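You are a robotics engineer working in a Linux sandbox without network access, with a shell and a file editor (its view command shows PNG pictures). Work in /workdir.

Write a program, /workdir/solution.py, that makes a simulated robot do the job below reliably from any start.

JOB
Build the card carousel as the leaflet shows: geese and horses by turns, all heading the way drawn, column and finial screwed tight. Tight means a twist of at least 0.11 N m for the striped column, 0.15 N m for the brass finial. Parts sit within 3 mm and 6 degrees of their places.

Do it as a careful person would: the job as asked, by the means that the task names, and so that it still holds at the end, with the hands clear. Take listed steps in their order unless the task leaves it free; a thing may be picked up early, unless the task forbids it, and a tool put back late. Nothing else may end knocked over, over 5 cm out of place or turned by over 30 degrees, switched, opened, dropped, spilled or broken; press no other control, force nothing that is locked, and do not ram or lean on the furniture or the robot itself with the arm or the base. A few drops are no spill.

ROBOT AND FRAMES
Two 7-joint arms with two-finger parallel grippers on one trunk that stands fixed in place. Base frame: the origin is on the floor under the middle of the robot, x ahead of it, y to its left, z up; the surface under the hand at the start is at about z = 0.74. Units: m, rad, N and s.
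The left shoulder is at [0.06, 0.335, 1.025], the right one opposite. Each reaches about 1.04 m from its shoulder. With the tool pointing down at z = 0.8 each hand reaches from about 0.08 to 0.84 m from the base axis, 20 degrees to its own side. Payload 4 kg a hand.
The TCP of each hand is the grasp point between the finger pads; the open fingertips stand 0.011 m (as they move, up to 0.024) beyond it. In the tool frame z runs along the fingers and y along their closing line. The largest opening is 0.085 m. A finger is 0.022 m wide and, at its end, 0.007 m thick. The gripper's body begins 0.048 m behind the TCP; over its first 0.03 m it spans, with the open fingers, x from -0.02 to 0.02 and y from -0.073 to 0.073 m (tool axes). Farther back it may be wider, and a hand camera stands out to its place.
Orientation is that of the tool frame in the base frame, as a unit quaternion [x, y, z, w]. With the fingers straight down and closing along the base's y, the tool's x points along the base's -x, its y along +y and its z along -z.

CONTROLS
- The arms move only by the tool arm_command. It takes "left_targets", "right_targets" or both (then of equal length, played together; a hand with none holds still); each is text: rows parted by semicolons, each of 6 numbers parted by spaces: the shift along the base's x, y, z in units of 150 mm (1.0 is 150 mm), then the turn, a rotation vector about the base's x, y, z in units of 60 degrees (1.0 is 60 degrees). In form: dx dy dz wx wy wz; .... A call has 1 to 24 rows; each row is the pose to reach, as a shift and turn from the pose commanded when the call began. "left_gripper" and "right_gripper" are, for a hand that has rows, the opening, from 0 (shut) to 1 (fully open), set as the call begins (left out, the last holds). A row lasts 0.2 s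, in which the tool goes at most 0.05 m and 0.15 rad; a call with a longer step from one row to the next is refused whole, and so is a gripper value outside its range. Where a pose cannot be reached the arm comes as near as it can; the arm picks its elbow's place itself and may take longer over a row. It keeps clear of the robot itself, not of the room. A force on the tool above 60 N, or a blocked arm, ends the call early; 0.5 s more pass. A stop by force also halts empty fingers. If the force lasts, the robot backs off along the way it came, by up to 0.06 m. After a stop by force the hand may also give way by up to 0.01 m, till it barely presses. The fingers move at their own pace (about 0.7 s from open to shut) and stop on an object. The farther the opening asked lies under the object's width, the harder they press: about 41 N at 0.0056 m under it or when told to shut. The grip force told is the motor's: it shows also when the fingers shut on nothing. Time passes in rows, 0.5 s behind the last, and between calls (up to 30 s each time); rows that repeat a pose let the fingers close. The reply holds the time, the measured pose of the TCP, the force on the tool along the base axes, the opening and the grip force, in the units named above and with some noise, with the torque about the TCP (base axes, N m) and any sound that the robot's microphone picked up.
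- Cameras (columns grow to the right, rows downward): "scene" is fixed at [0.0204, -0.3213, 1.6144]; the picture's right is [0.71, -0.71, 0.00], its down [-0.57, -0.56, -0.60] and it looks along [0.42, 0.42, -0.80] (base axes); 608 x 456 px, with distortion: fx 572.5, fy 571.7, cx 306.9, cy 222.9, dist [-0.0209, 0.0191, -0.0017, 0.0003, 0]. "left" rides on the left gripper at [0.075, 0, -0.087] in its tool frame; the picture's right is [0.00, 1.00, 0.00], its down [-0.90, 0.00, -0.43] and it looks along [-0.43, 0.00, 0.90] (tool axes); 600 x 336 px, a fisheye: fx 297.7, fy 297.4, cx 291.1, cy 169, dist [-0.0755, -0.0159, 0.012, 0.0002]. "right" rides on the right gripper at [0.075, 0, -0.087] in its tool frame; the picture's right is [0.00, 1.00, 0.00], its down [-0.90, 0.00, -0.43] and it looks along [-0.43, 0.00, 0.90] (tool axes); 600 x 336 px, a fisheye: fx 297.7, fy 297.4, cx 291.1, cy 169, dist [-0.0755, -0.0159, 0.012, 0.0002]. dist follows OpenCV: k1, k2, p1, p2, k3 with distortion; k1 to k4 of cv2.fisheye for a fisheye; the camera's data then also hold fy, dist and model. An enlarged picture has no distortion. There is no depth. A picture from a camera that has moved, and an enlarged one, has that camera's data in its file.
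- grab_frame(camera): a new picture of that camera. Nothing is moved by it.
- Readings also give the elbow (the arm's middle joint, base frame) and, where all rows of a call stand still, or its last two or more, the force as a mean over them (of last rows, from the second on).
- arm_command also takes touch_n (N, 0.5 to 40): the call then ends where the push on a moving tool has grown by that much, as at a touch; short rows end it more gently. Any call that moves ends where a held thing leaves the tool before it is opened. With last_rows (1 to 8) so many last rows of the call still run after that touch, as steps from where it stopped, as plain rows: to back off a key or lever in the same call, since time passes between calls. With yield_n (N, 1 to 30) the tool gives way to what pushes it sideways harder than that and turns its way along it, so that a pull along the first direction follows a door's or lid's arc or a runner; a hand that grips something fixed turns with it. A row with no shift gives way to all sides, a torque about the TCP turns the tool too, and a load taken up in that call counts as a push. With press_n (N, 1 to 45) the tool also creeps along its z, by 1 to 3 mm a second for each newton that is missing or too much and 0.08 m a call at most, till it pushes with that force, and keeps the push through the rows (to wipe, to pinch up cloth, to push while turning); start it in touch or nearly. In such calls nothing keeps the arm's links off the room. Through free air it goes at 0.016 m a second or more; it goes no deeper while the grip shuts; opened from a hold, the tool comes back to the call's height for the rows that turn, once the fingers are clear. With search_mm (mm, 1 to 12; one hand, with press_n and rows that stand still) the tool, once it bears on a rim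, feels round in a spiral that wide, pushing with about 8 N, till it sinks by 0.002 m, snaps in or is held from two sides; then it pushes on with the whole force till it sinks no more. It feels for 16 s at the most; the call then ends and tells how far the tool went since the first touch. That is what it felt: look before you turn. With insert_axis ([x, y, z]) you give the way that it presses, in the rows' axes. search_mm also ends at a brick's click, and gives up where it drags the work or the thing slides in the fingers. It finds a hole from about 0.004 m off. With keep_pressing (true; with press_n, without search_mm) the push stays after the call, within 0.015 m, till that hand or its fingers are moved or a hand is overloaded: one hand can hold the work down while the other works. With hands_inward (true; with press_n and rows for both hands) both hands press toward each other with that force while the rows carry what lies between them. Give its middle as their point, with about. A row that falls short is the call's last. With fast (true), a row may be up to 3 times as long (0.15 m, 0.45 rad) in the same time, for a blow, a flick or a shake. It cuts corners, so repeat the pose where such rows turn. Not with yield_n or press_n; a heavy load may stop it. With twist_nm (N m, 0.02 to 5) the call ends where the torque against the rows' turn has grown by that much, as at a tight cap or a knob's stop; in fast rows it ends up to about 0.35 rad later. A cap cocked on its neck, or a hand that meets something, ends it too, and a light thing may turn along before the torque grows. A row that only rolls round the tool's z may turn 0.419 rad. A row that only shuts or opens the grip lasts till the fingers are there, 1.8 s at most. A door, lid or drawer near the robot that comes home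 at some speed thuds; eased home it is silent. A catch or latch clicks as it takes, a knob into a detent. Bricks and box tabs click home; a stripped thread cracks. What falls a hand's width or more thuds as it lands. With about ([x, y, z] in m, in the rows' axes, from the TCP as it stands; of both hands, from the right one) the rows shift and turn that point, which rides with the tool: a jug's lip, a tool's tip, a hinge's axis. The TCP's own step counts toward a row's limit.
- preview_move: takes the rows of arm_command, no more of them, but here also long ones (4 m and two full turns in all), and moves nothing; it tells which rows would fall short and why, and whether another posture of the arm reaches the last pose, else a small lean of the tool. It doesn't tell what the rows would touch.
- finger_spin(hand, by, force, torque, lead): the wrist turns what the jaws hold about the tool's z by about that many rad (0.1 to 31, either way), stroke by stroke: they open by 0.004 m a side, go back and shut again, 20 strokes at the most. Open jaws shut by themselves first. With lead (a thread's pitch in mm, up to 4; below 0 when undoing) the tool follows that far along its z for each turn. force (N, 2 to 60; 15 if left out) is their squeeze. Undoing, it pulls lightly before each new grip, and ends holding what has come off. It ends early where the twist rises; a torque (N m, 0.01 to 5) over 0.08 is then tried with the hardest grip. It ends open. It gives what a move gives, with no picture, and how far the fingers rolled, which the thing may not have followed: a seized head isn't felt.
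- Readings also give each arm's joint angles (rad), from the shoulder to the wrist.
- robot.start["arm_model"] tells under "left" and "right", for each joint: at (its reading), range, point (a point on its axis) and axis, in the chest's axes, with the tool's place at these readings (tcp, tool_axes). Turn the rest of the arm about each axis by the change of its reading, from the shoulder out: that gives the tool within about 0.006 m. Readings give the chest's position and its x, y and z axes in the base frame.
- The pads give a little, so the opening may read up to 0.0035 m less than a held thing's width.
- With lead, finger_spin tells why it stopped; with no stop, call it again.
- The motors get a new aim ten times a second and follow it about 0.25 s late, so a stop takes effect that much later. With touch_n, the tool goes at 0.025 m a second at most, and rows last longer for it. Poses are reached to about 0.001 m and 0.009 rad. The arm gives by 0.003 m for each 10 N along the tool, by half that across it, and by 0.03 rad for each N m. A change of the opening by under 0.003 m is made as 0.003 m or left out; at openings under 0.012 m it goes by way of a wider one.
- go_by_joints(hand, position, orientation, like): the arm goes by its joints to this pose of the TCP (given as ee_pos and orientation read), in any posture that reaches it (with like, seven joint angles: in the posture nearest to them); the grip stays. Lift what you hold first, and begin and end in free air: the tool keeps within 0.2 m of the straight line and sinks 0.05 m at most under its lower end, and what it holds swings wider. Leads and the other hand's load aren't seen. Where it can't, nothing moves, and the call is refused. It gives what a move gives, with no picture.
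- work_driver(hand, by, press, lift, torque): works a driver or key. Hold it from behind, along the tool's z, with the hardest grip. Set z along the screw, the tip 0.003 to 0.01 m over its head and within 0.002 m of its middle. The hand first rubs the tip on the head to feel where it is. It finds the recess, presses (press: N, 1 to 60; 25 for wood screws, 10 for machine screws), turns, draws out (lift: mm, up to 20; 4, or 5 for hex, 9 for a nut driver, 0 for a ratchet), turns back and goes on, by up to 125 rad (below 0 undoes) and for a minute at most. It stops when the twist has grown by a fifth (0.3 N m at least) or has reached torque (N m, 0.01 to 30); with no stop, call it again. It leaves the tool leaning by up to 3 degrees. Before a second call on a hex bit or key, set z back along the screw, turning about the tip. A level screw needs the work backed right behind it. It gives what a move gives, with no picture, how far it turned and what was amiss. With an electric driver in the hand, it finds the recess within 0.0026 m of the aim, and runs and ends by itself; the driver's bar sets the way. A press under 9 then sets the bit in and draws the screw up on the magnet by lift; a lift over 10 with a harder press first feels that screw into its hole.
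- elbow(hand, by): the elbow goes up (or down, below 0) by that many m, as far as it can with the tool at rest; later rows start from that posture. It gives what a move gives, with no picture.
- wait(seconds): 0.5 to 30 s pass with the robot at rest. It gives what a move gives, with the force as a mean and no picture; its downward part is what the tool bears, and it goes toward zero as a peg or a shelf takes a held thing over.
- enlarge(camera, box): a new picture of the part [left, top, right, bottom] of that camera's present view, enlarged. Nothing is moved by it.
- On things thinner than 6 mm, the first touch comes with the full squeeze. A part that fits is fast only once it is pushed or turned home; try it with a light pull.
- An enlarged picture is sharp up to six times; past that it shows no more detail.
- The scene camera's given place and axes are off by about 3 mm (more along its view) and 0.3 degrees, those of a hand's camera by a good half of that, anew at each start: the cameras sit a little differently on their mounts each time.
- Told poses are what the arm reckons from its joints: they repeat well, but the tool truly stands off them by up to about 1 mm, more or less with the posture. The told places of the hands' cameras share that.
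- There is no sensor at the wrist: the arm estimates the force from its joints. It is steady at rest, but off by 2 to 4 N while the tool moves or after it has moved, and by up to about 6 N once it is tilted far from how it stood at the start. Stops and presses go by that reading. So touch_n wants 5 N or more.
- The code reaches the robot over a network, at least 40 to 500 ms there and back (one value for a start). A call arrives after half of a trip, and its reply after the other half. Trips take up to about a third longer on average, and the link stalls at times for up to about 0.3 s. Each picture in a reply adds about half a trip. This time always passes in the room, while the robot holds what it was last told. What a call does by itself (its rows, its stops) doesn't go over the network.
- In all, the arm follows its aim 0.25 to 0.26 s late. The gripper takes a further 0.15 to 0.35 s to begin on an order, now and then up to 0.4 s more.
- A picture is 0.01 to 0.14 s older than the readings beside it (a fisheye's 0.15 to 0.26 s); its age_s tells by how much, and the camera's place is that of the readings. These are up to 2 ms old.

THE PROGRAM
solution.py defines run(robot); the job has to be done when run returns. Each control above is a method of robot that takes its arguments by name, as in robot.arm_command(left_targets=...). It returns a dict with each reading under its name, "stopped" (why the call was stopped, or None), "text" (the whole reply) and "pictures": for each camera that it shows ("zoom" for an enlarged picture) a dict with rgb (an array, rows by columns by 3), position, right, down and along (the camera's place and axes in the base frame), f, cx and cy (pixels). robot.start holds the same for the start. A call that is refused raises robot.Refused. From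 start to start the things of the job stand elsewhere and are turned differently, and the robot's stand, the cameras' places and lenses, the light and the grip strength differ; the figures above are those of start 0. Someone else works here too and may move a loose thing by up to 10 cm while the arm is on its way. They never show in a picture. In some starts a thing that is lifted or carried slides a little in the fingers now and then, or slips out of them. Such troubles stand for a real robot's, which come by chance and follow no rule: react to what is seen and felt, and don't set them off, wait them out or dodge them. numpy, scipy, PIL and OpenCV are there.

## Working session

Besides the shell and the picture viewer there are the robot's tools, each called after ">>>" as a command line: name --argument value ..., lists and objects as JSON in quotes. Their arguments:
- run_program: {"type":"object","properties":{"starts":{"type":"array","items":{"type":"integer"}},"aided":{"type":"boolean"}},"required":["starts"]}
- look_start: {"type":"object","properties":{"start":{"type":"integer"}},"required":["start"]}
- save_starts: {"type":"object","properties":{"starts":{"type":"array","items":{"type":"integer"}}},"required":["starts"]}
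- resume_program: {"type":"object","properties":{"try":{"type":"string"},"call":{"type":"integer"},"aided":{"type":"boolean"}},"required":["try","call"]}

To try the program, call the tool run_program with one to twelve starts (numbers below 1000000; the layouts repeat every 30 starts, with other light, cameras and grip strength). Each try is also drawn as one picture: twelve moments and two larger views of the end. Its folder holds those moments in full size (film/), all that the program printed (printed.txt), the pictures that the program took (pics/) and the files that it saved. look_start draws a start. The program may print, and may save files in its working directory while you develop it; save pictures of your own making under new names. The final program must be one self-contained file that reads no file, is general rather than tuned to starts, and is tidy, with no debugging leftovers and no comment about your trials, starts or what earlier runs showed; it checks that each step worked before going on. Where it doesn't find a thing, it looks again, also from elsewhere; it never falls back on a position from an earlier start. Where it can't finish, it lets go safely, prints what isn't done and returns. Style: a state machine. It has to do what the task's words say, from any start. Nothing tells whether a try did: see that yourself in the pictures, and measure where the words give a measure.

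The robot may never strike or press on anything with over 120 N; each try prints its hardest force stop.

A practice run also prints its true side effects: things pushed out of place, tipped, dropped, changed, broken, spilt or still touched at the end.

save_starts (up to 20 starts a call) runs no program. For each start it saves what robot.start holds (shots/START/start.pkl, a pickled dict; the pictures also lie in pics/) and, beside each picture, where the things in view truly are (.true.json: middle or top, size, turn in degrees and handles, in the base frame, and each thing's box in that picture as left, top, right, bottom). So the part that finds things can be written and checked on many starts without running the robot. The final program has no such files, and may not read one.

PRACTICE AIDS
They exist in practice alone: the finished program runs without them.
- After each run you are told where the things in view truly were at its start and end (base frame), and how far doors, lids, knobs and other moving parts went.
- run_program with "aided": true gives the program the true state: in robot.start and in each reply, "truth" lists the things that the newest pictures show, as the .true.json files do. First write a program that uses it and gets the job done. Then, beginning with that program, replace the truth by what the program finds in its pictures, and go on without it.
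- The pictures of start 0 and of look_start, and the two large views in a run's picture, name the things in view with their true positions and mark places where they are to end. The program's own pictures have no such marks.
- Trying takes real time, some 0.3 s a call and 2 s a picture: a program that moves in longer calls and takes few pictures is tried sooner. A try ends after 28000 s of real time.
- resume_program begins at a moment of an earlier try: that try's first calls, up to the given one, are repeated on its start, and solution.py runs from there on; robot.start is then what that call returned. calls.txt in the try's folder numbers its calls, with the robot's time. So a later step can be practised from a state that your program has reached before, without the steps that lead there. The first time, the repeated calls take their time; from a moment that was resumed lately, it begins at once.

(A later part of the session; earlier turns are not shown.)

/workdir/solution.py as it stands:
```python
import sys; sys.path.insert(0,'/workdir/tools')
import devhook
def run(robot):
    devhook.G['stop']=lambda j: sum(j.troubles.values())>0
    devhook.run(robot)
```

```bash
cd /workdir; cat src/30_hand.py src/35_room.py
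```

```text
# ---------------------------------------------------------------- the hands

def finger_surfaces(opening):
    """Points on each of the two fingers, in the tool's axes."""
    heights = np.arange(0, 50, 7) * MM
    thickness = np.interp(heights, millimetres(0, 15, 22, 45), millimetres(7, 8, 15, 28))
    half_width = np.interp(heights, millimetres(25, 60), millimetres(11, 20))
    finger = np.array([(x * half, opening / 2 + y, fingertip_reach(opening) - height)
                       for height, thick, half in zip(heights, thickness, half_width)
                       for x in np.linspace(-1, 1, 5) for y in (0, thick)])
    return finger, finger * [1, -1, 1]


@lru_cache(maxsize=64)
def hand_surface(opening):
    """Points on a gripper, its camera and its wrist, in the tool's axes."""
    links = [Prism(z, z, half=(15 * MM, shut + (73 * MM - shut) * opening / FULL_OPENING))
             for z, shut in millimetres((-37, 40), (-48, 50), (-62, 62), (-78, 62))]
    body = [Prism(-78 * MM, -37 * MM, half=millimetres(20, 38)), Prism(-200 * MM, -78 * MM, 45 * MM),
            Prism(-130 * MM, -78 * MM, half=millimetres(28, 25), x=72 * MM)]
    wrist = Prism(-360 * MM, -200 * MM, 60 * MM)
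    return np.concatenate([*finger_surfaces(opening), *(link.surface(8 * MM) for link in links),
                           *(solid.surface() for solid in body), wrist.surface(25 * MM)])


class Link:
    """The robot and its newest readings."""

    def __init__(self, robot):
        self.robot = robot
        self.readings = robot.start

    def call(self, control, **arguments):
        try:
            reply = getattr(self.robot, control)(**arguments)
        except self.robot.Refused as refusal:
            raise Trouble(f"{control} was refused: {refusal}") from None
        if "t" in reply:
            self.readings = reply
        return reply


class Hand:
    """One arm, its gripper and its camera."""

    def __init__(self, link, side):
        self.link, self.side = link, side
        self.sense = 1 if side == "left" else -1
        self.lens = link.robot.start["pictures"][side]
        self.mount_error = np.zeros(6)
        self.rest = Pose([0.30, 0.45 * self.sense, 1.07], tool_axes(150 * DEG * self.sense))

    def reading(self, name):
        return np.array(self.link.readings[f"{self.side}_{name}"])

    @property
    def pose(self):
        return Pose(self.reading("ee_pos"), Rotation.from_quat(self.reading("orientation")).as_matrix())

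    @property
    def width(self):
        return float(self.reading("width"))

    def posture(self, pose):
        """With the elbow up: the arm's stretch, and the wrist's swivel, bend and roll at this pose."""
        z = pose.R[..., 2]
        span = pose.p - WRIST_TO_TCP * z - SHOULDER[self.side]
        stretch, side = np.linalg.norm(span, axis=-1), unit(np.cross(EZ, span))
        cosine = np.clip((UPPER_ARM ** 2 + stretch ** 2 - FOREARM ** 2) / (2 * UPPER_ARM * stretch), -1, 1)[..., None]
        forearm = unit(span - UPPER_ARM * (cosine * unit(span) + np.sqrt(1 - cosine ** 2) * np.cross(unit(span), side)))
        hinge = unit(np.cross(forearm, z))
        return (stretch, angle_about(forearm, side, hinge), np.arccos(dot(forearm, z)),
                angle_about(z, hinge, -pose.R[..., 1]))

    def strain(self, pose):
        """How awkward a pose is for the arm; up to 1 it is reached with ease."""
        stretch, swivel, bend, roll = self.posture(pose)
        return np.max(np.abs([(stretch - 0.5) / 0.22, swivel / 2.0, (bend - 1.1) / 0.85, roll / 3.3]), axis=0)

    def effort(self, pose):
        """The cost of a pose in a plan."""
        strain = self.strain(pose)
        return np.where(strain > 1, np.inf, strain ** 4)

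    def path(self, start, goal, step=0.04):
        """Poses from the start to the goal, turning the way round that the wrist allows."""
        def spin(pose):
            return bearing(turn_onto(pose.R[:, 2], -EZ) @ pose.R[:, 1]) - np.pi / 2

        lean = turn_vector(turn_onto(start.R[:, 2], goal.R[:, 2]))
        for swing in sorted(wrap(spin(goal) - spin(start)) + 2 * np.pi * np.array([-1, 0, 1]), key=abs)[:2]:
            count = int(max(np.linalg.norm(goal.p - start.p) / step, (abs(swing) + np.linalg.norm(lean)) / 0.13)) + 1
            poses = [Pose(start.p + s * (goal.p - start.p),
                          turn_onto(-EZ, turn(s * lean) @ start.R[:, 2]) @ tool_axes(spin(start) + s * swing))
                     for s in np.arange(count + 1) / count]
            rolls = np.unwrap([self.sense * self.reading("joint angles")[6], *self.posture(Pose.stack(poses))[3]])
            if abs(rolls[-1]) < np.pi + (0.3 if abs(swing) < 20 * DEG else 0):
                break
        return poses[1:]

    def send(self, rows, **options):
        """Rows of shifts and turns from the pose last commanded; returns why they were stopped, if they were."""
        units = np.repeat([0.15, 60 * DEG], 3)
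        text = ";".join(" ".join(f"{v:.6f}" for v in np.asarray(row) / units) for row in rows)
        return self.link.call("arm_command", **{f"{self.side}_targets": text}, **options)["stopped"]

    def move(self, goal, step=0.04):
        poses = self.path(self.pose, goal, step) + [goal]
        for k in range(0, len(poses), 24):
            here = self.pose
            stopped = self.send([np.append(p.p - here.p, turn_vector(p.R @ here.R.T)) for p in poses[k:k + 24]])
            if stopped:
                raise Trouble(f"the {self.side} arm was stopped: {stopped}")
        if np.linalg.norm(self.pose.p - goal.p) > 5 * MM:
            raise Trouble(f"the {self.side} arm cannot reach {goal.p.round(3)}")

    def shift(self, by, step=0.02, **options):
        """A straight move from the pose last commanded; returns why it was stopped, if it was."""
        count = int(np.linalg.norm(by) / step) + 1
        for done in range(0, count, 24):
            stopped = self.send([np.append(by * k / count, np.zeros(3)) for k in range(1, min(count - done, 24) + 1)],
                                **options)
            if stopped:
                return stopped
        return None

    def roll(self, angle, step, **options):
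        """Turns the tool about the upright; returns why it was stopped, if it was."""
        count = int(np.ceil(abs(angle) / step))
        return self.send([[0, 0, 0, 0, 0, angle * k / count] for k in range(1, count + 1)], **options)

    def grip(self, opening):
        self.send([np.zeros(6)], **{f"{self.side}_gripper": float(np.clip(opening / FULL_OPENING, 0, 1))})

    def glance(self):
        """A whole picture."""
        return View(self.link.call("grab_frame", camera=self.side)["pictures"][self.side], self.mount_error)

    def look(self, point, radius):
        """An enlarged picture of what lies within the radius about the point, without the fingers."""
        local = (self.pose @ CAMERA).inverse().point(point)
        middle = self.lens["f"] * through_fisheye(local, self.lens["dist"]) + [self.lens["cx"], self.lens["cy"]]
        size = np.array(self.lens["rgb"].shape[1::-1])
        half = np.clip(self.lens["f"] * np.arctan(radius / np.linalg.norm(local)), 45, size.min() / 2)
        middle = np.clip(middle, half, size - half)
        box = [int(round(v)) for v in (*(middle - half), *(middle + half))]
        view = View(self.link.call("enlarge", camera=self.side, box=box)["pictures"]["zoom"], self.mount_error)
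        for finger in finger_surfaces(self.width):
            view.blind(view.tool.point(finger))
        return view

    def calibrate(self, views, shape, poses, height):
        """Finds how the camera truly sits on its mount, from views of a round part that stands at this height.

        poses are that part's poses as fitted in each view; returns its true pose.
        """
        edges = [Edges(v, seen_outline(shape, p, v), 3) for v, p in zip(views, poses)]
        start = Pose(at_height(np.mean([p.p for p in poses], 0), height))
        spread = np.array([2 * MM] * 3 + [0.12 * DEG] * 3 + [10 * MM, 10 * MM, 0.1 * MM, 0.03 * DEG, 0.03 * DEG, 0])

        def misfits(values):
            pose = start.nudged(values[6:] * spread[6:])
            for view in views:
                view.set_mount(values[:6] * spread[:6])
            return np.concatenate([e.misfit(v, seen_outline(shape, pose, v)) for v, e in zip(views, edges)])

        values = least_squares(lambda x: np.append(np.arctan(misfits(x) / 3), x), np.zeros(12)).x
        if np.percentile(np.abs(misfits(values)), 85) > 2.5:
            raise Trouble(f"the {self.side} camera's views of the base do not agree")
        self.mount_error = values[:6] * spread[:6]
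        return start.nudged(values[6:] * spread[6:])


# ---------------------------------------------------------------- the room

def on_sheet(*places):
    """Points of the leaflet, from millimetres to the right of its middle and up from its foot."""
    return np.array([(up * np.sin(LEAFLET_LEAN), -right, up * np.cos(LEAFLET_LEAN)) for right, up in places]) * MM


def sectors(first):
    """Points in every other sector of the striped disc that the leaflet shows."""
    return on_sheet(*[(127 + 24 * np.cos(a), 50 + 24 * np.sin(a)) for a in degrees(first, 360, 60)])


def mat_border(margin):
    """Points along the mat's long sides and along its ends, outside it by the margin."""
    x, y = MAT_HALF + margin
    return (np.concatenate([line((s * x, -y, 0), (s * x, y, 0), 10)[:, 0] for s in (-1, 1)]),
            np.concatenate([line((-x, s * y, 0), (x, s * y, 0), 6)[:, 0] for s in (-1, 1)]))


MAT_PATCHES = ([Patch("green", points, 0.9) for points in mat_border(-6 * MM)]
               + [Patch("green", points, wanted=False) for points in mat_border(6 * MM)])
LEAFLET_PATCHES = [Patch("red", sectors(15), 0.8), Patch("white wood", sectors(45), 0.8),
                   Patch("red pink", on_sheet((-24, 59), (51, 152)), 0.6),
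                   Patch("yellow green", on_sheet((-24, 30), (-151, 115), (-50, 115), (51, 115)), 0.7),
                   Patch("white wood", on_sheet(*[(right, up) for right in (-195, -108, 30, 190) for up in (16, 90)]))]
LEAFLET = Prism(0, LEAFLET_LENGTH, half=(30 * MM, LEAFLET_HALF_WIDTH), x=30 * MM)
SHEET = Pose(R=turn(LEAFLET_LEAN * EY))
FAR = 50 * MM
HOLDER = Prism(0, 13 * MM, 11 * MM)
BESIDE_THE_MAT = [(Pose(side * (MAT_HALF[1] + 0.37) * EY), Prism(0, 0.12, half=(0.4, 0.3))) for side in (-1, 1)]


@dataclass(eq=False)
class Part:
    kind: Kind
    pose: Pose = None  # None while it has not been seen
    mounted: bool = False

    @property
    def middle(self):
        return self.pose.point(self.kind.middle)

    @property
    def top(self):
        return self.pose.point(self.kind.surface)[:, 2].max()

    @property
    def lying(self):
        return self.pose.lean > 45 * DEG


class Room:
    """Where everything is thought to be."""

    def __init__(self):
        self.parts = [Part(BASE, mounted=True)] + [Part(kind) for kind in STEPS]
        self.mat = self.leaflet = None
        self.carousel = Pose()  # on its axis at z = 0, turned as the deck is
        self.holders = []
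        self.false_finds = []

    def mounted(self, *kinds):
        return [part for part in self.parts if part.mounted and (part.kind in kinds or not kinds)]

    def loose(self, kind):
        return [part for part in self.parts if part.kind is kind and not part.mounted]

    def move_carousel(self, pose):
        for part in self.mounted():
            part.pose = pose @ self.carousel.inverse() @ (part.pose or Pose(part.kind.seat * EZ))
        self.carousel = pose

    def on_mat(self, points, margin=0.0):
        return (np.abs(self.mat.inverse().point(points)[..., :2]) < MAT_HALF + margin).all(-1)

    def over_floor(self, points):
        """The least height of the points above mat and table."""
        return (points[..., 2] - np.where(self.on_mat(points, 4 * MM), MAT_Z, TABLE_Z)).min()

    def gap(self, points, without=()):
        """The least distance of the points from everything that stands on the table, up to FAR."""
        if self.mat is None:
            return FAR
        points = points[points[:, 2] < TABLE_Z + LEAFLET_LENGTH + FAR]
        low, high = points.min(0, initial=np.inf) - FAR, points.max(0, initial=-np.inf) + FAR
        solids = [(self.leaflet @ SHEET, LEAFLET)] + [(self.mat @ pose, solid) for pose, solid in BESIDE_THE_MAT]
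        solids += [(holder, HOLDER) for holder in self.holders if HOLDER_TOP > low[2]]
        for part in self.parts:
            if part.pose and part not in without and (np.maximum(low - part.middle, part.middle - high) < part.kind.size).all():
                solids += [(part.pose, solid) for solid in part.kind.solids]
        return min(solid.distance((points - pose.p) @ pose.R).min(initial=FAR) for pose, solid in solids)

    def read(self, survey, in_hand):
        """Takes from a survey where the mat, the leaflet, the carousel and the loose parts are."""
        def best(name, patches, attitudes, allowed=None):
            merit, pose = survey.search(patches, attitudes, allowed)[0]
            if merit < 0.05:
                raise Trouble(f"the {name} is not in sight")
            return pose

        if self.mat is None:
            mat = best("mat", MAT_PATCHES, [Pose(MAT_Z * EZ).spun(a) for a in degrees(-12, 13, 1)])
            self.leaflet = best("leaflet", LEAFLET_PATCHES, [Pose(TABLE_Z * EZ).spun(a) for a in degrees(-20, 21, 1)])
            self.mat = mat
        widest = self.mounted(BASE, DECK, CANOPY)[-1].kind
        axis = best("carousel", widest.patches, [Pose(widest.seat * EZ)], self.on_mat)
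        self.move_carousel(Pose(at_height(axis.p, 0), self.carousel.R))
        for kind in dict.fromkeys(STEPS):
            parts = [part for part in self.loose(kind) if part is not in_hand]
            if parts:
                found = survey.search(kind.patches, kind.standing(10 * DEG) + kind.lying(8 * DEG),
                                      lambda points: self.may_lie(kind, points), len(parts))
                for part, (merit, pose) in zip(parts, found):
                    part.pose = pose if merit > 0.01 else None
        if not self.holders:
            self.holders = [Pose(at_height(part.pose.p, MAT_Z)) for part in self.parts
                            if part.pose and part.kind in (WASHER, GOOSE, HORSE, FLAG)]

    def may_lie(self, kind, points):
        """Whether a loose part can be at these points: near the mat, before the leaflet and off the carousel."""
        on_sheet_plan = self.leaflet.inverse().point(points)
        allowed = (np.abs(self.mat.inverse().point(points)[..., :2]) < MAT_HALF + [0.2, 0.06]).all(-1)
        allowed &= (on_sheet_plan[..., 0] < 0) | (np.abs(on_sheet_plan[..., 1]) > LEAFLET_HALF_WIDTH)
        taken = [(self.carousel.p, BASE_RADIUS)] + [(p, 12 * MM) for other, p in self.false_finds if other is kind]
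        for middle, radius in taken:
            allowed &= np.linalg.norm(points[..., :2] - middle[:2], axis=-1) > radius
        return allowed

    def carousel_shape(self):
        """The outlines of the round parts mounted last, in the carousel's frame."""
        stack = [part.kind for part in self.mounted() if part.kind not in FIGURES]
        shown = {stack[-1]} | {[kind for kind in stack if kind in (BASE, DECK, CANOPY)][-1]}
        return joined(*[raised(kind.shape, kind.seat) for kind in stack if kind in shown])

    def seats(self, kind):
        """The places in the carousel for the next part of this kind, each with a cost."""
        if kind not in FIGURES:
            on_axis_at = Pose(at_height(self.carousel.p, kind.seat))
            return [(0.1 * abs(a) if kind is FLAG else 0.0, on_axis_at.spun(self.mat.yaw - np.pi / 2 + a))
                    for a in degrees(-180, 180, 15)]
        seats = [self.carousel.shifted(DECK.seat * EZ) @ seat for seat in SEATS]
        taken = {int(np.argmin([level_distance(seat.p, part.pose.p) for seat in seats])): part.kind
                 for part in self.mounted(*FIGURES)}
        return [(0.0, seat) for k, seat in enumerate(seats) if k not in taken
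                and all((other is kind) == ((k - j) % 2 == 0) for j, other in taken.items())]

    def free_spots(self, part, room):
        """Points on the mat with this much room round them, the nearest to the carousel first."""
        around = np.concatenate([on_axis(5), ring(5 * MM, room - 20 * MM, 16)])
        spots = [p for p in self.mat.point(grid(30 * MM, 0.12 * EX, 0.33 * EY)) if self.gap(p + around, [part]) > 20 * MM]
        return sorted(spots, key=lambda p: level_distance(p, self.carousel.p))
```

```bash
cd /workdir; cat src/40_plan.py
```

```text
# ---------------------------------------------------------------- plans

def cheapest(options, further_cost):
    """Of options (cost, ...), the one whose cost plus its further cost is least; None if none is possible."""
    least, choice = np.inf, None
    for cost, *option in sorted(options, key=lambda option: option[0]):
        if cost >= least:
            break
        cost += further_cost(*option)
        if cost < least:
            least, choice = cost, (cost, *option)
    return choice


def tightness(gap, least, easy):
    """The cost of passing something at this distance."""
    return np.inf if gap < least else 2 * max(0.0, (easy - gap) / (easy - least)) ** 2


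def turn_between(a, b):
    return np.arccos(np.clip(((a.R * b.R).sum((-1, -2)) - 1) / 2, -1, 1))


def detour(hand, pose):
    return 0.5 * np.linalg.norm(pose.p - hand.pose.p, axis=-1) + 0.04 * turn_between(pose, hand.pose)


def opening_for(kind):
    return kind.width + (14 * MM if kind.width < 10 * MM else 12 * MM)


@dataclass
class Load:
    """A part in a hand."""
    hand: Hand
    part: Part
    held: Pose    # the part in the tool's frame
    source: Pose  # where it was taken from


class Planner:
    """Chooses hands, grips, places and viewpoints that the arms reach with room to spare."""

    def __init__(self, room):
        self.room = room

    def access(self, part, pose, tool):
        """The cost of bringing an open hand down to a part at this pose, and away again."""
        on_axis_of_carousel = level_distance(pose.p, self.room.carousel.p) < 10 * MM
        without = [part] + (self.room.mounted() if on_axis_of_carousel else [])
        points = tool.point(hand_surface(opening_for(part.kind)))
        if self.room.over_floor(points) < 0:
            return np.inf
        return tightness(min(self.room.gap(points + rise * EZ, without) for rise in (0, 0.03, 0.06)), 2 * MM, 14 * MM)

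    def place(self, hand, part, held, places):
        """The best of the places (cost, pose) for a part that is held like this, as (cost, pose)."""
        tools = Pose.stack([pose for _, pose in places]) @ held.inverse()
        rise = np.clip(part.kind.mouth + 40 * MM - places[0][1].p[2], 0.1 if part.kind in FIGURES else 0.05, 0.1)
        effort = np.maximum(hand.effort(tools), hand.effort(tools.shifted(rise * EZ)))
        return cheapest([(cost + e, pose) for (cost, pose), e in zip(places, effort)],
                        lambda pose: self.access(part, pose, pose @ held.inverse()))

    def transfer(self, hands, part, places):
        """The best way to take a part to one of the places, as (cost, hand, grip); None if there is none."""
        def further_cost(hand, grip):
            cost = self.access(part, part.pose, part.pose @ grip)
            place = cost < np.inf and self.place(hand, part, grip.inverse(), places)
            return cost + place[0] if place else np.inf

        choices = part.kind.lying_grips if part.lying else part.kind.grips
        tools = Pose.stack([part.pose @ grip for _, grip in choices])
        options = []
        for hand in hands:
            costs = np.maximum(hand.effort(tools), hand.effort(tools.shifted(0.08 * EZ))) + 0.3 * detour(hand, tools)
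            options += [(cost + dislike, hand, grip) for cost, (dislike, grip) in zip(costs, choices)]
        return cheapest(options, further_cost) if places else None

    def way_stations(self, hands, part):
        """Places on the mat for a part that cannot go to its seat in one grip: upright, or else laid handily."""
        if part.kind.foot:
            return []
        places = [(0.02 * k, Pose(spot).spun(yaw)) for k, spot in enumerate(self.room.free_spots(part, 45 * MM)[:14])
                  for yaw in degrees(0, 360, 20)]
        if part.lying:
            steep = LAID.inverse() @ Pose(part.kind.middle[2] * EX, tool_axes(0, -45 * DEG))
            for spot in self.room.free_spots(part, part.kind.size + 20 * MM)[:8]:
                for pose in part.kind.lying(30 * DEG, (MAT_Z,)):
                    pose = pose.shifted(at_height(spot, 0))
                    places.append((2.5 + min(hand.effort(pose @ steep) for hand in hands), pose))
        return places

    def viewpoint(self, hands, target, size, part=None, yaws=degrees(0, 360, 15), tilts=(-15, 0, 12, 25)):
        """The best hand and pose from which to look at the target point, as (cost, hand, pose)."""
        def further_cost(hand, pose):
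            sight_line = line((pose @ CAMERA).p, target, 24)[:-2, 0]
            in_the_way = part and self.room.gap(sight_line, [part]) < 8 * MM
            return (tightness(self.room.gap(pose.point(hand_surface(hand.width))), 15 * MM, 30 * MM)
                    + (1.0 if in_the_way else 0.0))

        sight = CAMERA.R @ unit([0, -0.14, 1])
        poses = [Pose(target, tool_axes(yaw, tilt * DEG)) @ Pose(-CAMERA.p - (size + 0.16 + farther) * sight)
                 for yaw in yaws for tilt in tilts for farther in (0, 0.05)]
        stacked = Pose.stack(poses)
        costs = 2 * np.linalg.norm(stacked.p - target, axis=1)
        if part and part.kind.period == 2 * np.pi:
            costs += 4 * np.maximum(0, 0.6 - np.abs((stacked.R @ sight) @ part.pose.R[:, 1]))
        return cheapest([(cost, hand, pose) for hand in hands
                         for cost, pose in zip(costs + hand.effort(stacked) + detour(hand, stacked), poses)], further_cost)

    def sighting(self, load, axes, target):
        """A pose from which the target point is seen past the load, with these axes if that can be."""
        ahead, aside = (0.03, 0.45) if load.part.kind.radius > 40 * MM else (-0.12, 0.25)
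        points = self.hand_and_load(load.hand, load)
        poses = [Pose(target, axes).spun(yaw) @ Pose(-CAMERA.p - distance * sight) for yaw in degrees(-90, 91, 30)
                 for sight in unit([(ahead, aside, 1), (ahead, -aside, 1)]) for distance in np.arange(0.13, 0.36, 0.015)]
        stacked = Pose.stack(poses)
        costs = (load.hand.effort(stacked) + 0.3 * detour(load.hand, stacked) + 1.5 * turn_between(stacked, Pose(R=axes))
                 + 8 * np.linalg.norm((stacked @ CAMERA).p - target, axis=1))
        return cheapest(zip(costs, poses),
                        lambda pose: tightness(self.room.gap(pose.point(points), [load.part]), 18 * MM, 25 * MM))

    @staticmethod
    def hand_and_load(hand, load):
        points = hand_surface(hand.width)
        return np.concatenate([points, load.held.point(load.part.kind.surface)]) if load and load.hand is hand else points

    def route(self, hand, load, goal):
        """Up, across and down to the goal, as low as is clear."""
        start, points = hand.pose, self.hand_and_load(hand, load)
        for rise in np.arange(0, 0.3, 0.02):
            first, last = (Pose(at_height(p.p, max(p.p[2], min(start.p[2], goal.p[2]) + rise)), p.R) for p in (start, goal))
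            if all(self.room.gap(pose.point(points), [load.part] if load else []) > 14 * MM
                   and pose.point(points)[:, 2].min() > MAT_Z + 10 * MM for pose in hand.path(first, last, 0.02)):
                legs = [start, first, last, goal]
                return [b for a, b in zip(legs, legs[1:]) if b is last or np.linalg.norm(b.p - a.p) > 1e-4]
        raise Trouble(f"no clear way for the {hand.side} hand")
```

```bash
cd /workdir; cat src/50_job.py; cat tools/devhook.py tools/ed.py tools/build.sh
```

```text
# ---------------------------------------------------------------- the job

class State(Enum):
    SURVEY = auto()
    CALIBRATE = auto()
    PICK = auto()
    RELAY = auto()
    MOUNT = auto()
    SCREW = auto()
    CHECK = auto()
    RECOVER = auto()
    FINISH = auto()
    DONE = auto()


SURVEY_STATIONS = [(0.42, 0.17, 0), (0.42, 0.17, -25), (0.58, 0.17, -30), (0.50, 0.36, -25)]  # x, |y|, tilt
PROBES = millimetres((0, 0), (1.8, 0), (-1.8, 0), (0, 1.3), (0, -1.3), (3.5, 0), (-3.5, 0), (1.8, 1.8), (-1.8, -1.8),
                     (1.8, -1.8), (-1.8, 1.8))
HOVER = 25 * MM
STROKE = 200 * DEG
TROUBLES_PER_STEP = 6


class Job:
    def __init__(self, robot):
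        self.link = Link(robot)
        self.hands = [Hand(self.link, side) for side in ("left", "right")]
        self.room = Room()
        self.planner = Planner(self.room)
        self.calibrated = False
        self.surveys = 0
        self.step = 0
        self.part = None  # the part of this step, once it is chosen
        self.load = None
        self.troubles = Counter()
        self.state = State.SURVEY

    def run(self):
        while self.state is not State.DONE:
            try:
                self.state = getattr(self, self.state.name.lower())()
            except Trouble as trouble:
                print(f"{self.state.name}, step {self.step + 1}: {trouble}")
                self.troubles[self.step] += 1
                self.state = State.RECOVER if self.troubles[self.step] < TROUBLES_PER_STEP else State.FINISH

    # ------------------------------------------------------------ states

    def survey(self):
        """Looks over the whole table."""
        self.views = self.overlook()
        self.read_views()
        return State.CALIBRATE if not self.calibrated else self.pending()

    def calibrate(self):
        """Looks at the base from all sides, to learn how each camera sits on its hand."""
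        base = self.room.parts[0]
        for hand in self.hands:
            views, poses = [], []
            around = bearing(base.pose.p - SHOULDER[hand.side]) + hand.sense * degrees(40, 321, 56)
            for yaw, tilts in zip(around, 3 * [(0, -15), (25, 12, 0)]):
                choice = self.planner.viewpoint([hand], base.pose.point(BASE_HEIGHT * EZ), 0.05,
                                                yaws=yaw + degrees(-20, 21, 10), tilts=tilts)
                if choice:
                    self.travel(hand, choice[2])
                    views.append(hand.look(base.pose.point(BASE_HEIGHT * EZ), BASE_RADIUS + 12 * MM))
                    pose = slide(views[-1], base_shape, [base.pose], MM, millimetres((9, 0, 0), (0, 9, 0), (0, 0, 3)))
                    poses.append(fit(views[-1], base_shape, pose, [3 * MM] * 3 + [0.3 * DEG] * 2 + [0])[0])
            if len(views) < 3:
                raise Trouble(f"the {hand.side} hand cannot look at the base from enough sides")
            self.room.move_carousel(Pose(at_height(hand.calibrate(views, base_shape, poses, MAT_Z).p, 0)))
        self.calibrated = True
        self.room.mat, self.room.holders = None, []
        self.read_views()
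        return State.PICK

    def pick(self):
        """Finds the next part, and takes it with a grip that also suits its seat."""
        kind = STEPS[self.step]
        seen = [part for part in self.room.loose(kind) if part.pose]
        if not seen:
            raise Trouble(f"no loose {kind.name} is in sight")
        part = self.part = min(seen, key=lambda part: level_distance(part.pose.p, self.room.carousel.p))
        self.observe(part)
        direct = not part.lying and self.planner.transfer(self.hands, part, self.room.seats(kind))
        plan = direct or self.planner.transfer(self.hands, part, self.planner.way_stations(self.hands, part))
        if not plan:
            raise Trouble(f"no hand can get at the {kind.name}")
        _, hand, grip = plan
        self.reach_for(hand, part, grip)
        self.take_hold(hand, kind)
        self.load = Load(hand, part, self.felt(hand, part), part.pose)
        self.rise(hand, HOVER, 4 * MM)
        return State.MOUNT if direct else State.RELAY

    def relay(self):
        """Sets the part down on the mat so that the next grip is a better one."""
        self.set_down(self.choose_place(self.planner.way_stations(self.hands, self.part)))
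        return State.PICK

    def mount(self):
        """Puts the part in the hand onto the carousel."""
        hand, part, kind = self.load.hand, self.part, self.part.kind
        seat = self.choose_place(self.room.seats(kind))
        seat = self.sight(seat)
        above = (kind.mouth - kind.seat + HOVER) * EZ
        self.travel(hand, seat.shifted(above) @ self.load.held.inverse())
        seat = self.measure_load(seat)
        rest = kind.seat + (THREAD_LENGTH if kind.twist else 0.0)
        for along, across in PROBES:
            self.line_up(seat @ Pose([along, across, kind.mouth - kind.seat]))
            if self.lower_to(rest):
                part.pose, part.mounted = Pose(at_height(seat.p, rest), seat.R), True
                self.let_go()
                return State.SCREW if kind.twist else State.CHECK
            self.rise(hand, kind.mouth + 8 * MM - self.load_pose().p[2], 3 * MM)
        raise Trouble(f"the {kind.name} does not go into its seat")

    def screw(self):
        """Turns the part clockwise, stroke by stroke, until it resists. Pressing on it keeps the base from turning."""
        part, kind = self.part, self.part.kind

        def effort(hand, grip):
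            stroke = [(part.pose @ grip).turned(-angle * EZ, part.pose.p) for angle in np.linspace(0, STROKE, 9)]
            return hand.effort(Pose.stack(stroke + [stroke[0].shifted(0.08 * EZ)])).max()

        choice = cheapest([(0.0, hand, grip) for hand in self.hands for _, grip in kind.grips], effort)
        if not choice:
            raise Trouble(f"no hand can turn the {kind.name}")
        _, hand, grip = choice
        self.reach_for(hand, part, grip)
        stops = 0
        for _ in range(16):
            self.take_hold(hand, kind)
            start = hand.pose
            stopped = hand.roll(-STROKE, 0.15, press_n=9, twist_nm=kind.twist)
            turned = (start.yaw - hand.pose.yaw + 10 * DEG) % (2 * np.pi) - 10 * DEG
            hand.grip(opening_for(kind))
            stops = stops + 1 if stopped else 0
            if stops >= 2 and turned < 45 * DEG:
                part.pose = Pose(at_height(part.pose.p, kind.seat), part.pose.R)
                self.clear_of(hand, part)
                return State.CHECK
            hand.roll(turned, 0.4)
            hand.move(Pose(at_height(start.p, max(hand.pose.p[2], start.p[2] - 1.5 * MM)), start.R))
        raise Trouble(f"the {kind.name} does not get tight")

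    def check(self):
        """Looks whether the part sits in its place."""
        part, kind = self.part, self.part.kind
        hand = self.go_and_see(part)
        self.locate_carousel(hand.look(at_height(self.room.carousel.p, self.carousel_top()), CANOPY_RADIUS + 15 * MM))
        due = part.pose
        view = hand.look(part.middle, kind.size + 8 * MM)
        pose = slide(view, kind.shape, [due], 0.7 * MM, millimetres((2, 0, 0), (0, 2, 0), (0, 0, 4)))
        pose, support = fit(view, kind.shape, pose, [MM, MM, 2 * MM, DEG, DEG, 2 * DEG if kind.period else 0])
        if support < 0.35 or np.linalg.norm(pose.p - due.p) > 3 * MM or pose.lean > 6 * DEG:
            raise Trouble(f"the {kind.name} does not sit in its place")
        self.step, self.part = self.step + 1, None
        return State.PICK if self.step < len(STEPS) else State.FINISH

    def recover(self):
        """Frees the hands and looks at everything anew."""
        if self.load and not self.holds(self.load.hand, self.load.part.kind):
            self.load = None
        for hand in self.hands:
            if not (self.load and self.load.hand is hand) and hand.pose.p[2] < 1.0:
                hand.grip(max(hand.width, opening_for(STEPS[self.step])))
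            self.rise(hand, min(0.1, 1.05 - hand.pose.p[2]))
        return State.SURVEY

    def finish(self):
        """Gives back what is still held, clears the hands and tells what is not done."""
        for action in (lambda: self.load and self.set_down(self.load.source), *(lambda h=h: self.park(h) for h in self.hands)):
            try:
                action()
            except Trouble as trouble:
                print(f"while clearing the hands: {trouble}")
        undone = [kind.name for kind in STEPS[self.step:]]
        print("Not done: " + ", ".join(undone) if undone else "The carousel is built.")
        return State.DONE

    def pending(self):
        """The state in which the present step goes on."""
        if self.load:
            return State.RELAY if self.load.source.lean > 45 * DEG else State.MOUNT
        if self.part and self.part.mounted:
            return State.SCREW if self.part.kind.twist else State.CHECK
        return State.PICK

    # ------------------------------------------------------------ moving

    def park(self, hand):
        if np.linalg.norm(hand.pose.p - hand.rest.p) > 10 * MM:
            for pose in self.planner.route(hand, self.load, hand.rest):
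                hand.move(pose)

    def travel(self, hand, goal):
        self.park(self.hands[hand is self.hands[0]])
        for pose in self.planner.route(hand, self.load, goal):
            hand.move(pose)

    @staticmethod
    def rise(hand, height, step=0.02):
        stopped = height > 0 and hand.shift(height * EZ, step)
        if stopped:
            raise Trouble(f"the {hand.side} hand was stopped on its way up: {stopped}")

    def clear_of(self, hand, part):
        self.rise(hand, part.top + HOVER - hand.pose.point(hand_surface(hand.width))[:, 2].min(), 0.012)

    def reach_for(self, hand, part, grip):
        """Brings the open fingers round the part, after a last look from above."""
        opening = opening_for(part.kind)
        lowest = (part.pose @ grip).point(finger_surfaces(opening)[0])[:, 2].min()
        self.travel(hand, (part.pose @ grip).shifted((part.top + HOVER - lowest) * EZ))
        hand.grip(opening)
        self.measure(hand.look(part.middle, part.kind.size + 12 * MM), part, [part.pose], 5 * MM)
        goal = part.pose @ grip
        hand.move(goal.shifted((part.top + 6 * MM - lowest) * EZ))
        if hand.shift(goal.p - hand.pose.p, 4 * MM, touch_n=10):
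            raise Trouble(f"the fingers met something on their way down to the {part.kind.name}")

    @staticmethod
    def holds(hand, kind):
        return max(kind.width - 4 * MM, 1.5 * MM) < hand.width < kind.width + 3 * MM

    def take_hold(self, hand, kind):
        hand.grip(kind.width - 7 * MM)
        if not self.holds(hand, kind):
            raise Trouble(f"the fingers did not close on the {kind.name}")

    @staticmethod
    def felt(hand, part):
        """The part in the tool's frame, once the fingers have drawn it into their middle."""
        held = hand.pose.inverse() @ part.pose
        return held.shifted(-held.p[1] * EY) if not part.lying else held

    def load_pose(self):
        return self.load.hand.pose @ self.load.held

    def choose_place(self, places):
        choice = places and self.planner.place(self.load.hand, self.part, self.load.held, places)
        if not choice:
            raise Trouble(f"the hand can reach no place for the {self.part.kind.name}")
        return choice[1]

    def line_up(self, mouth):
        """Brings the load's foot down to just above this pose, correcting its way as it goes."""
        hand = self.load.hand
        for _ in range(7):
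            foot = hand.glance().tool @ self.load.held
            off, height = at_height(mouth.p - foot.p, 0), foot.p[2] - mouth.p[2]
            if height < 4.5 * MM and np.linalg.norm(off) < 0.5 * MM:
                return
            askew = turn_vector(mouth.R @ foot.R.T)
            askew = askew if np.linalg.norm(askew) > 0.7 * DEG else np.zeros(3)
            move = off + ((2.5 if 4.5 * MM < height < 12 * MM else 8) * MM - height) * EZ
            row = np.append(move - np.cross(askew, foot.p - hand.pose.p), askew)
            if hand.send([row * k / 4 for k in (1, 2, 3, 4, 4)]):
                raise Trouble(f"the {self.part.kind.name} met something above its seat")

    def lower_to(self, z):
        """Lowers the load until it bears on something; tells whether its foot is then at this height."""
        for force in (6, 8):
            self.load.hand.shift((z - 4 * MM - self.load_pose().p[2]) * EZ, MM, touch_n=force)
            if not self.holds(self.load.hand, self.part.kind):
                raise Trouble(f"the {self.part.kind.name} has left the fingers")
            if self.load_pose().p[2] < z + 2 * MM:
                return True
        return False

    def let_go(self):
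        hand, part, self.load = self.load.hand, self.load.part, None
        hand.grip(opening_for(part.kind))
        self.clear_of(hand, part)

    def set_down(self, place):
        hand = self.load.hand
        self.travel(hand, place.shifted(HOVER * EZ) @ self.load.held.inverse())
        self.measure_load()
        hand.move(place.shifted(8 * MM * EZ) @ self.load.held.inverse())
        self.lower_to(place.p[2])
        self.load.part.pose = place
        self.let_go()

    # ------------------------------------------------------------ looking

    def overlook(self):
        """Whole pictures of the table from the free hands; each survey takes them from other places."""
        free = [hand for hand in self.hands if not (self.load and self.load.hand is hand)]
        elsewhere = 0.04 * min(self.surveys, 1) * heading(2.4 * self.surveys)
        self.surveys += 1
        views = []
        for hand in free:
            sides = (hand.sense,) if len(free) == 2 else (hand.sense, -0.5 * hand.sense)
            for x, y, tilt in [(x, side * y, tilt) for side in sides for x, y, tilt in SURVEY_STATIONS]:
                poses = [Pose(elsewhere + [x, y, 1.12], tool_axes(np.pi + a, tilt * DEG)) @ Pose(-CAMERA.p)
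                         for a in degrees(-60, 61, 15)]
                choice = cheapest([(0.01 * abs(k - 4) ** 2, pose) for k, pose in enumerate(poses)], hand.effort)
                if choice:
                    hand.width < FULL_OPENING - 3 * MM and hand.grip(FULL_OPENING)
                    self.travel(hand, choice[1])
                    views.append((hand, hand.glance()))
        return views

    def read_views(self):
        casts = {hand: colour_cast([view for other, view in self.views if other is hand]) for hand in dict(self.views)}
        for hand, view in self.views:
            view.set_mount(hand.mount_error)
        survey = Survey([view for _, view in self.views], [casts[hand] for hand, _ in self.views])
        self.room.read(survey, self.load and self.load.part)

    def go_and_see(self, part):
        """Brings a hand to where it has a good view of the part."""
        choice = self.planner.viewpoint(self.hands, part.middle, part.kind.size, part)
        if not choice:
            raise Trouble(f"no hand can look at the {part.kind.name}")
        _, hand, pose = choice
        self.travel(hand, pose)
        return hand

    def observe(self, part):
        """Measures a part that the survey has spotted."""
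        kind, middle = part.kind, at_height(part.middle, 0)
        view = self.go_and_see(part).look(part.middle, kind.size + 20 * MM)
        attitudes = kind.lying(4 * DEG, (MAT_Z, TABLE_Z)) if part.lying else kind.standing(kind.period / 45 or 1)
        self.measure(view, part, [pose.shifted(middle) for pose in attitudes], 10 * MM)

    def measure(self, view, part, guesses, span):
        """Fits a part to the picture, within the span about one of the guesses."""
        kind = part.kind
        pose = slide(view, kind.shape, guesses, span / 7, (span * EX, span * EY))
        middle = pose.point(kind.middle)
        if part.lying:
            frame, freedom = Pose(middle).spun(bearing(pose.R[:, 2])), [3 * MM] * 3 + [0, 4 * DEG, 4 * DEG]
        else:
            lean = 1.5 * DEG if kind is FLAG else 0.0
            frame, freedom = Pose(pose.p), [3 * MM, 3 * MM, 0.3 * MM, lean, lean, 4 * DEG if kind.period else 0]
        pose, support = fit(view, kind.shape, pose, freedom, frame)
        if support < 0.45:
            raise Trouble(f"the {kind.name} is not where it was seen")
        part.pose = pose

    def carousel_top(self):
        return self.room.mounted(BASE, DECK, CANOPY)[-1].middle[2]

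    def locate_carousel(self, view):
        """Measures where the carousel stands and how its deck is turned."""
        shape, pose = self.room.carousel_shape(), self.room.carousel
        slots_shown = self.room.mounted(DECK) and not self.room.mounted(CANOPY)
        pose = slide(view, shape, [pose], MM, (9 * MM * EX, 9 * MM * EY))
        if slots_shown:
            pose = slide(view, shape, [pose.spun(a) for a in degrees(-29, 30, 1)], MM, (MM * EX, MM * EY))
        pose, support = fit(view, shape, pose, [2 * MM, 2 * MM, 0, 0, 0, 2 * DEG if slots_shown else 0])
        if support < 0.25:
            raise Trouble("the carousel is not where it was seen")
        self.room.move_carousel(pose)

    def sight(self, seat):
        """Looks past the load at the carousel; returns where the seat is now."""
        hand, kind, before = self.load.hand, self.part.kind, self.room.carousel
        mouth = at_height(before.p, kind.mouth)
        choice = self.planner.sighting(self.load, (seat @ self.load.held.inverse()).R, mouth)
        if not choice:
            raise Trouble(f"the carousel cannot be seen past the {kind.name}")
        self.travel(hand, choice[1])
        self.locate_carousel(self.look_past_load(mouth, CANOPY_RADIUS + 15 * MM))
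        if kind in FIGURES:
            return self.room.carousel @ before.inverse() @ seat
        seat = seat.shifted(self.room.carousel.p - before.p)
        return self.measure_mouth(self.look_past_load(at_height(seat.p, kind.mouth), 20 * MM), seat)

    def look_past_load(self, point, radius):
        view = self.load.hand.look(point, radius)
        view.blind((view.tool @ self.load.held).point(self.part.kind.surface))
        return view

    def measure_mouth(self, view, seat):
        """Corrects the seat by the shaft's tip, hole or slot that the load must meet."""
        kind = self.part.kind
        mouth = Pose(at_height(seat.p, kind.mouth), seat.R)
        guess = slide(view, kind.socket, [mouth], 0.4 * MM, (1.6 * MM * EX, 1.6 * MM * EY))
        pose, support = fit(view, kind.socket, guess, [MM, MM, 0, 0, 0, 0])
        return seat.shifted(pose.p - mouth.p) if support > 0.5 else seat

    def measure_load(self, seat=None):
        """Measures how the load sits in the fingers; returns the seat, corrected if it is seen as well."""
        hand, kind = self.load.hand, self.part.kind
        if kind.foot and seat:
            view = hand.look(self.load_pose().p - 8 * MM * EZ, 25 * MM)
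            seat = self.measure_mouth(view, seat)
            guess = view.tool @ self.load.held
            along, across = guess.R[:, 0], guess.R[:, 1]
            pose = slide(view, kind.foot, [guess], 0.25 * MM, (6 * MM * along, 2.5 * MM * across), kind.beyond_foot)
            pose, support = fit(view, kind.foot, pose, [0.5 * MM, 0.5 * MM, 0, 0, 0, 0], pose)
        else:
            view = hand.look(self.load_pose().point(kind.middle), kind.size + 10 * MM)
            x, _, z = view.tool.R.T
            pose = slide(view, kind.shape, [view.tool @ self.load.held], MM, (4 * MM * x, 8 * MM * z))
            pose, support = fit(view, kind.shape, pose, [3 * MM, 0.4 * MM, MM, 0.3 * DEG, 2 * DEG, 0], view.tool)
        if support < 0.3:
            raise Trouble(f"the {kind.name} is not seen in the fingers")
        self.load.held = view.tool.inverse() @ pose
        return seat


def run(robot):
    Job(robot).run()
# development wrapper: logs, overlays, resume.  solution.py = "import devhook; run=devhook.run"
import sys,os,pickle,time,glob,io
sys.path.insert(0,'/workdir/tools')
import lib
from lib import *
np.set_printoptions(precision=1,suppress=True,linewidth=200)
KINDS={k.name:k for k in [BASE]+STEPS}
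G=dict(n=0,calls=0,job=None,truth={},t0=time.time(),pics=True,stop=None)
def log(*a):
    with open('log.txt','a') as f: print('[%d %.0fs]'%(G['calls'],time.time()-G['t0']),*a,file=f)
class P(pickle.Pickler):
    def persistent_id(s,o):
        if isinstance(o,Kind): return ('kind',o.name)
        if G['job'] is not None and o is G['job'].link.robot: return ('robot',0)
class U(pickle.Unpickler):
    def persistent_load(s,i): return KINDS[i[1]] if i[0]=='kind' else s.robot
def load(path,robot=None):
    u=U(open(path,'rb')); u.robot=robot; return u.load()
def dump(o,path): P(open(path,'wb')).dump(o)
def draw(v,shape,pose,name):
    im=np.nan_to_num(getattr(v,'raw',v.rgb)).astype(float); im[np.isnan(v.rgb[...,0])]*=[.6,.6,1.5]
    im=(255*(im.clip(0,255)/255)**.75).astype(np.uint8)[...,::-1].copy()
    if shape is not None:
        for u in v.project(seen_outline(shape,pose,v)[:,0]): cv2.circle(im,tuple(int(x) for x in np.round(u*8).clip(-1e5,1e5)),9,(255,0,255),-1,cv2.LINE_AA,3)
    cv2.imwrite(name+'.jpg',im,[1,88])
def install():
    fit0,call0,view0,slide0=lib.fit,Link.call,View.__init__,lib.slide
    def vinit(s,*a): view0(s,*a); s.raw=s.rgb.astype(np.uint8)
    def slide(view,shape,poses,*a,**k):
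        p=slide0(view,shape,poses,*a,**k); G.setdefault('first',min(poses,key=lambda q:turn_between(q,p)+np.linalg.norm(q.p-p.p))); return p
    def fit(view,shape,pose,freedom,frame=None):
        p,s=fit0(view,shape,pose,freedom,frame); G['n']+=1; j=G['job']; who=sys._getframe(1).f_code.co_name
        f=G.pop('first',pose)
        kind=STEPS[min(j.step,len(STEPS)-1)].name; name='f%03d_%s_%s'%(G['n'],kind,who)
        log('  ',name,'sup %.2f'%s,'p',p.p*1000,'d',(p.p-f.p)*1000,'loc',(p.p-f.p)@f.R*1000,'rot',turn_vector(p.R@f.R.T)/DEG)
        if G['pics']:
            draw(view,shape,p,name); v=View.__new__(View); v.__dict__.update(view.__dict__); v.nan=np.packbits(np.isnan(v.rgb[...,0])); v.rgb=None; v.raw=cv2.imencode('.png',v.raw)[1]
            pickle.dump((v,f,p),open(name+'.pkl','wb'))
        return p,s
    def call(s,control,**a):
        G['calls']+=1; r=call0(s,control,**a)
        for t in r.get('truth') or []: G['truth'].setdefault(t['name'],[]).append((G['calls'],t))
        side='left' if 'left_targets' in a else 'right' if 'right_targets' in a else None
        opts={k:v for k,v in a.items() if 'targets' not in k}
        extra=[l for l in r['text'].split('\n') if l and not l.startswith(('t:','left_','right_','chest'))] if side else []
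        if side and (opts or r['stopped'] or extra):
            log('     ',side[0],opts,'p',np.array(r[side+'_ee_pos'])*1000,'F',np.array(r[side+'_ft_force']),'Tz %.2f'%r[side+'_ft_torque'][2],'w %.1f g %.0f'%(r[side+'_width']*1000,r[side+'_grasp_force']),(r['stopped'] or '')[:90],[e[:100] for e in extra if not e.startswith('stopped')] or '')
        if control=='grab_frame' and G['job'].load:
            j=G['job']; h=j.load.hand; v=View(r['pictures'][a['camera']],h.mount_error)
            log('      glance foot',((v.tool@j.load.held).p*1000).round(2).tolist(),'bias',(v.tool@j.load.held).p*1000-j.load_pose().p*1000)
        return r
    lib.fit,Link.call,View.__init__,lib.slide=fit,call,vinit,slide
    for st in State:
        if st is State.DONE: continue
        def wrapped(s,f=getattr(Job,st.name.lower()),st=st):
            log('==',st.name,STEPS[min(s.step,len(STEPS)-1)].name,s.step,'t=%.0f'%s.link.readings['t'])
            if G['stop'] and G['stop'](s): return State.DONE
            views=s.__dict__.get('views'); s.views=None if s.calibrated else views; rd=s.link.readings; s.link.readings=None
            dump(s,'state_%03d.pkl'%G['calls']); s.views=views; s.link.readings=rd
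            try: return f(s)
            except Trouble as t: log('!! TROUBLE',t); raise
        setattr(Job,st.name.lower(),wrapped)
    rv=Job.read_views
    def read_views(s):
        if G['pics']: pickle.dump([(h.side,v.raw,{k:x for k,x in v.__dict__.items() if k not in('rgb','raw')}) for h,v in s.views],open('views%d.pkl'%s.surveys,'wb'))
        rv(s); log('   mat',s.room.mat.p*1000,round(s.room.mat.yaw/DEG),'leaflet',s.room.leaflet.p*1000,round(s.room.leaflet.yaw/DEG),'; '.join('%s %s'%(p.kind.name,(p.middle*1000).round() if p.pose else None) for p in s.room.parts if not p.mounted or p.kind is BASE))
    Job.read_views=read_views
    tr=Planner.transfer
    def transfer(s,hands,part,places):
        r=tr(s,hands,part,places)
        if r: t=part.pose@r[2]; log('   plan %.2f'%r[0],r[1].side,'z',t.R[:,2].round(2).tolist(),'x',t.R[:,0].round(2).tolist())
        return r
    Planner.transfer=transfer
install()
def make(robot,state=None):
    G.update(n=0,calls=0,truth={},t0=time.time())
    if state:
        job=load(state,robot); job.link.readings=robot.start; G['calls']=int(state[-7:-4])
    else: job=Job(robot)
    G['job']=job
    if 't' not in robot.start: job.link.call('wait',seconds=0.5)
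    return job
def run(robot,state=None): make(robot,state).run()
def unpack(path):
    v,f,p=pickle.load(open(path,'rb')); v.raw=cv2.imdecode(v.raw,1); v.rgb=v.raw.astype(np.float32)
    v.rgb[np.unpackbits(v.nan)[:v.rgb[...,0].size].reshape(v.rgb.shape[:2])>0]=np.nan; return v,f,p
def sub(p,*pairs):
    p='/workdir/src/'+p if '/' not in p else p
    s=open(p).read()
    for a,b in zip(pairs[::2],pairs[1::2]):
        assert a in s,(p,a); s=s.replace(a,b)
    open(p,'w').write(s)
#!/bin/bash
# build.sh -> lib.py (all of src/)
cd /workdir; cat src/*.py > tools/lib.py; python3 -c "import sys; sys.path.insert(0,'tools'); import lib"
```

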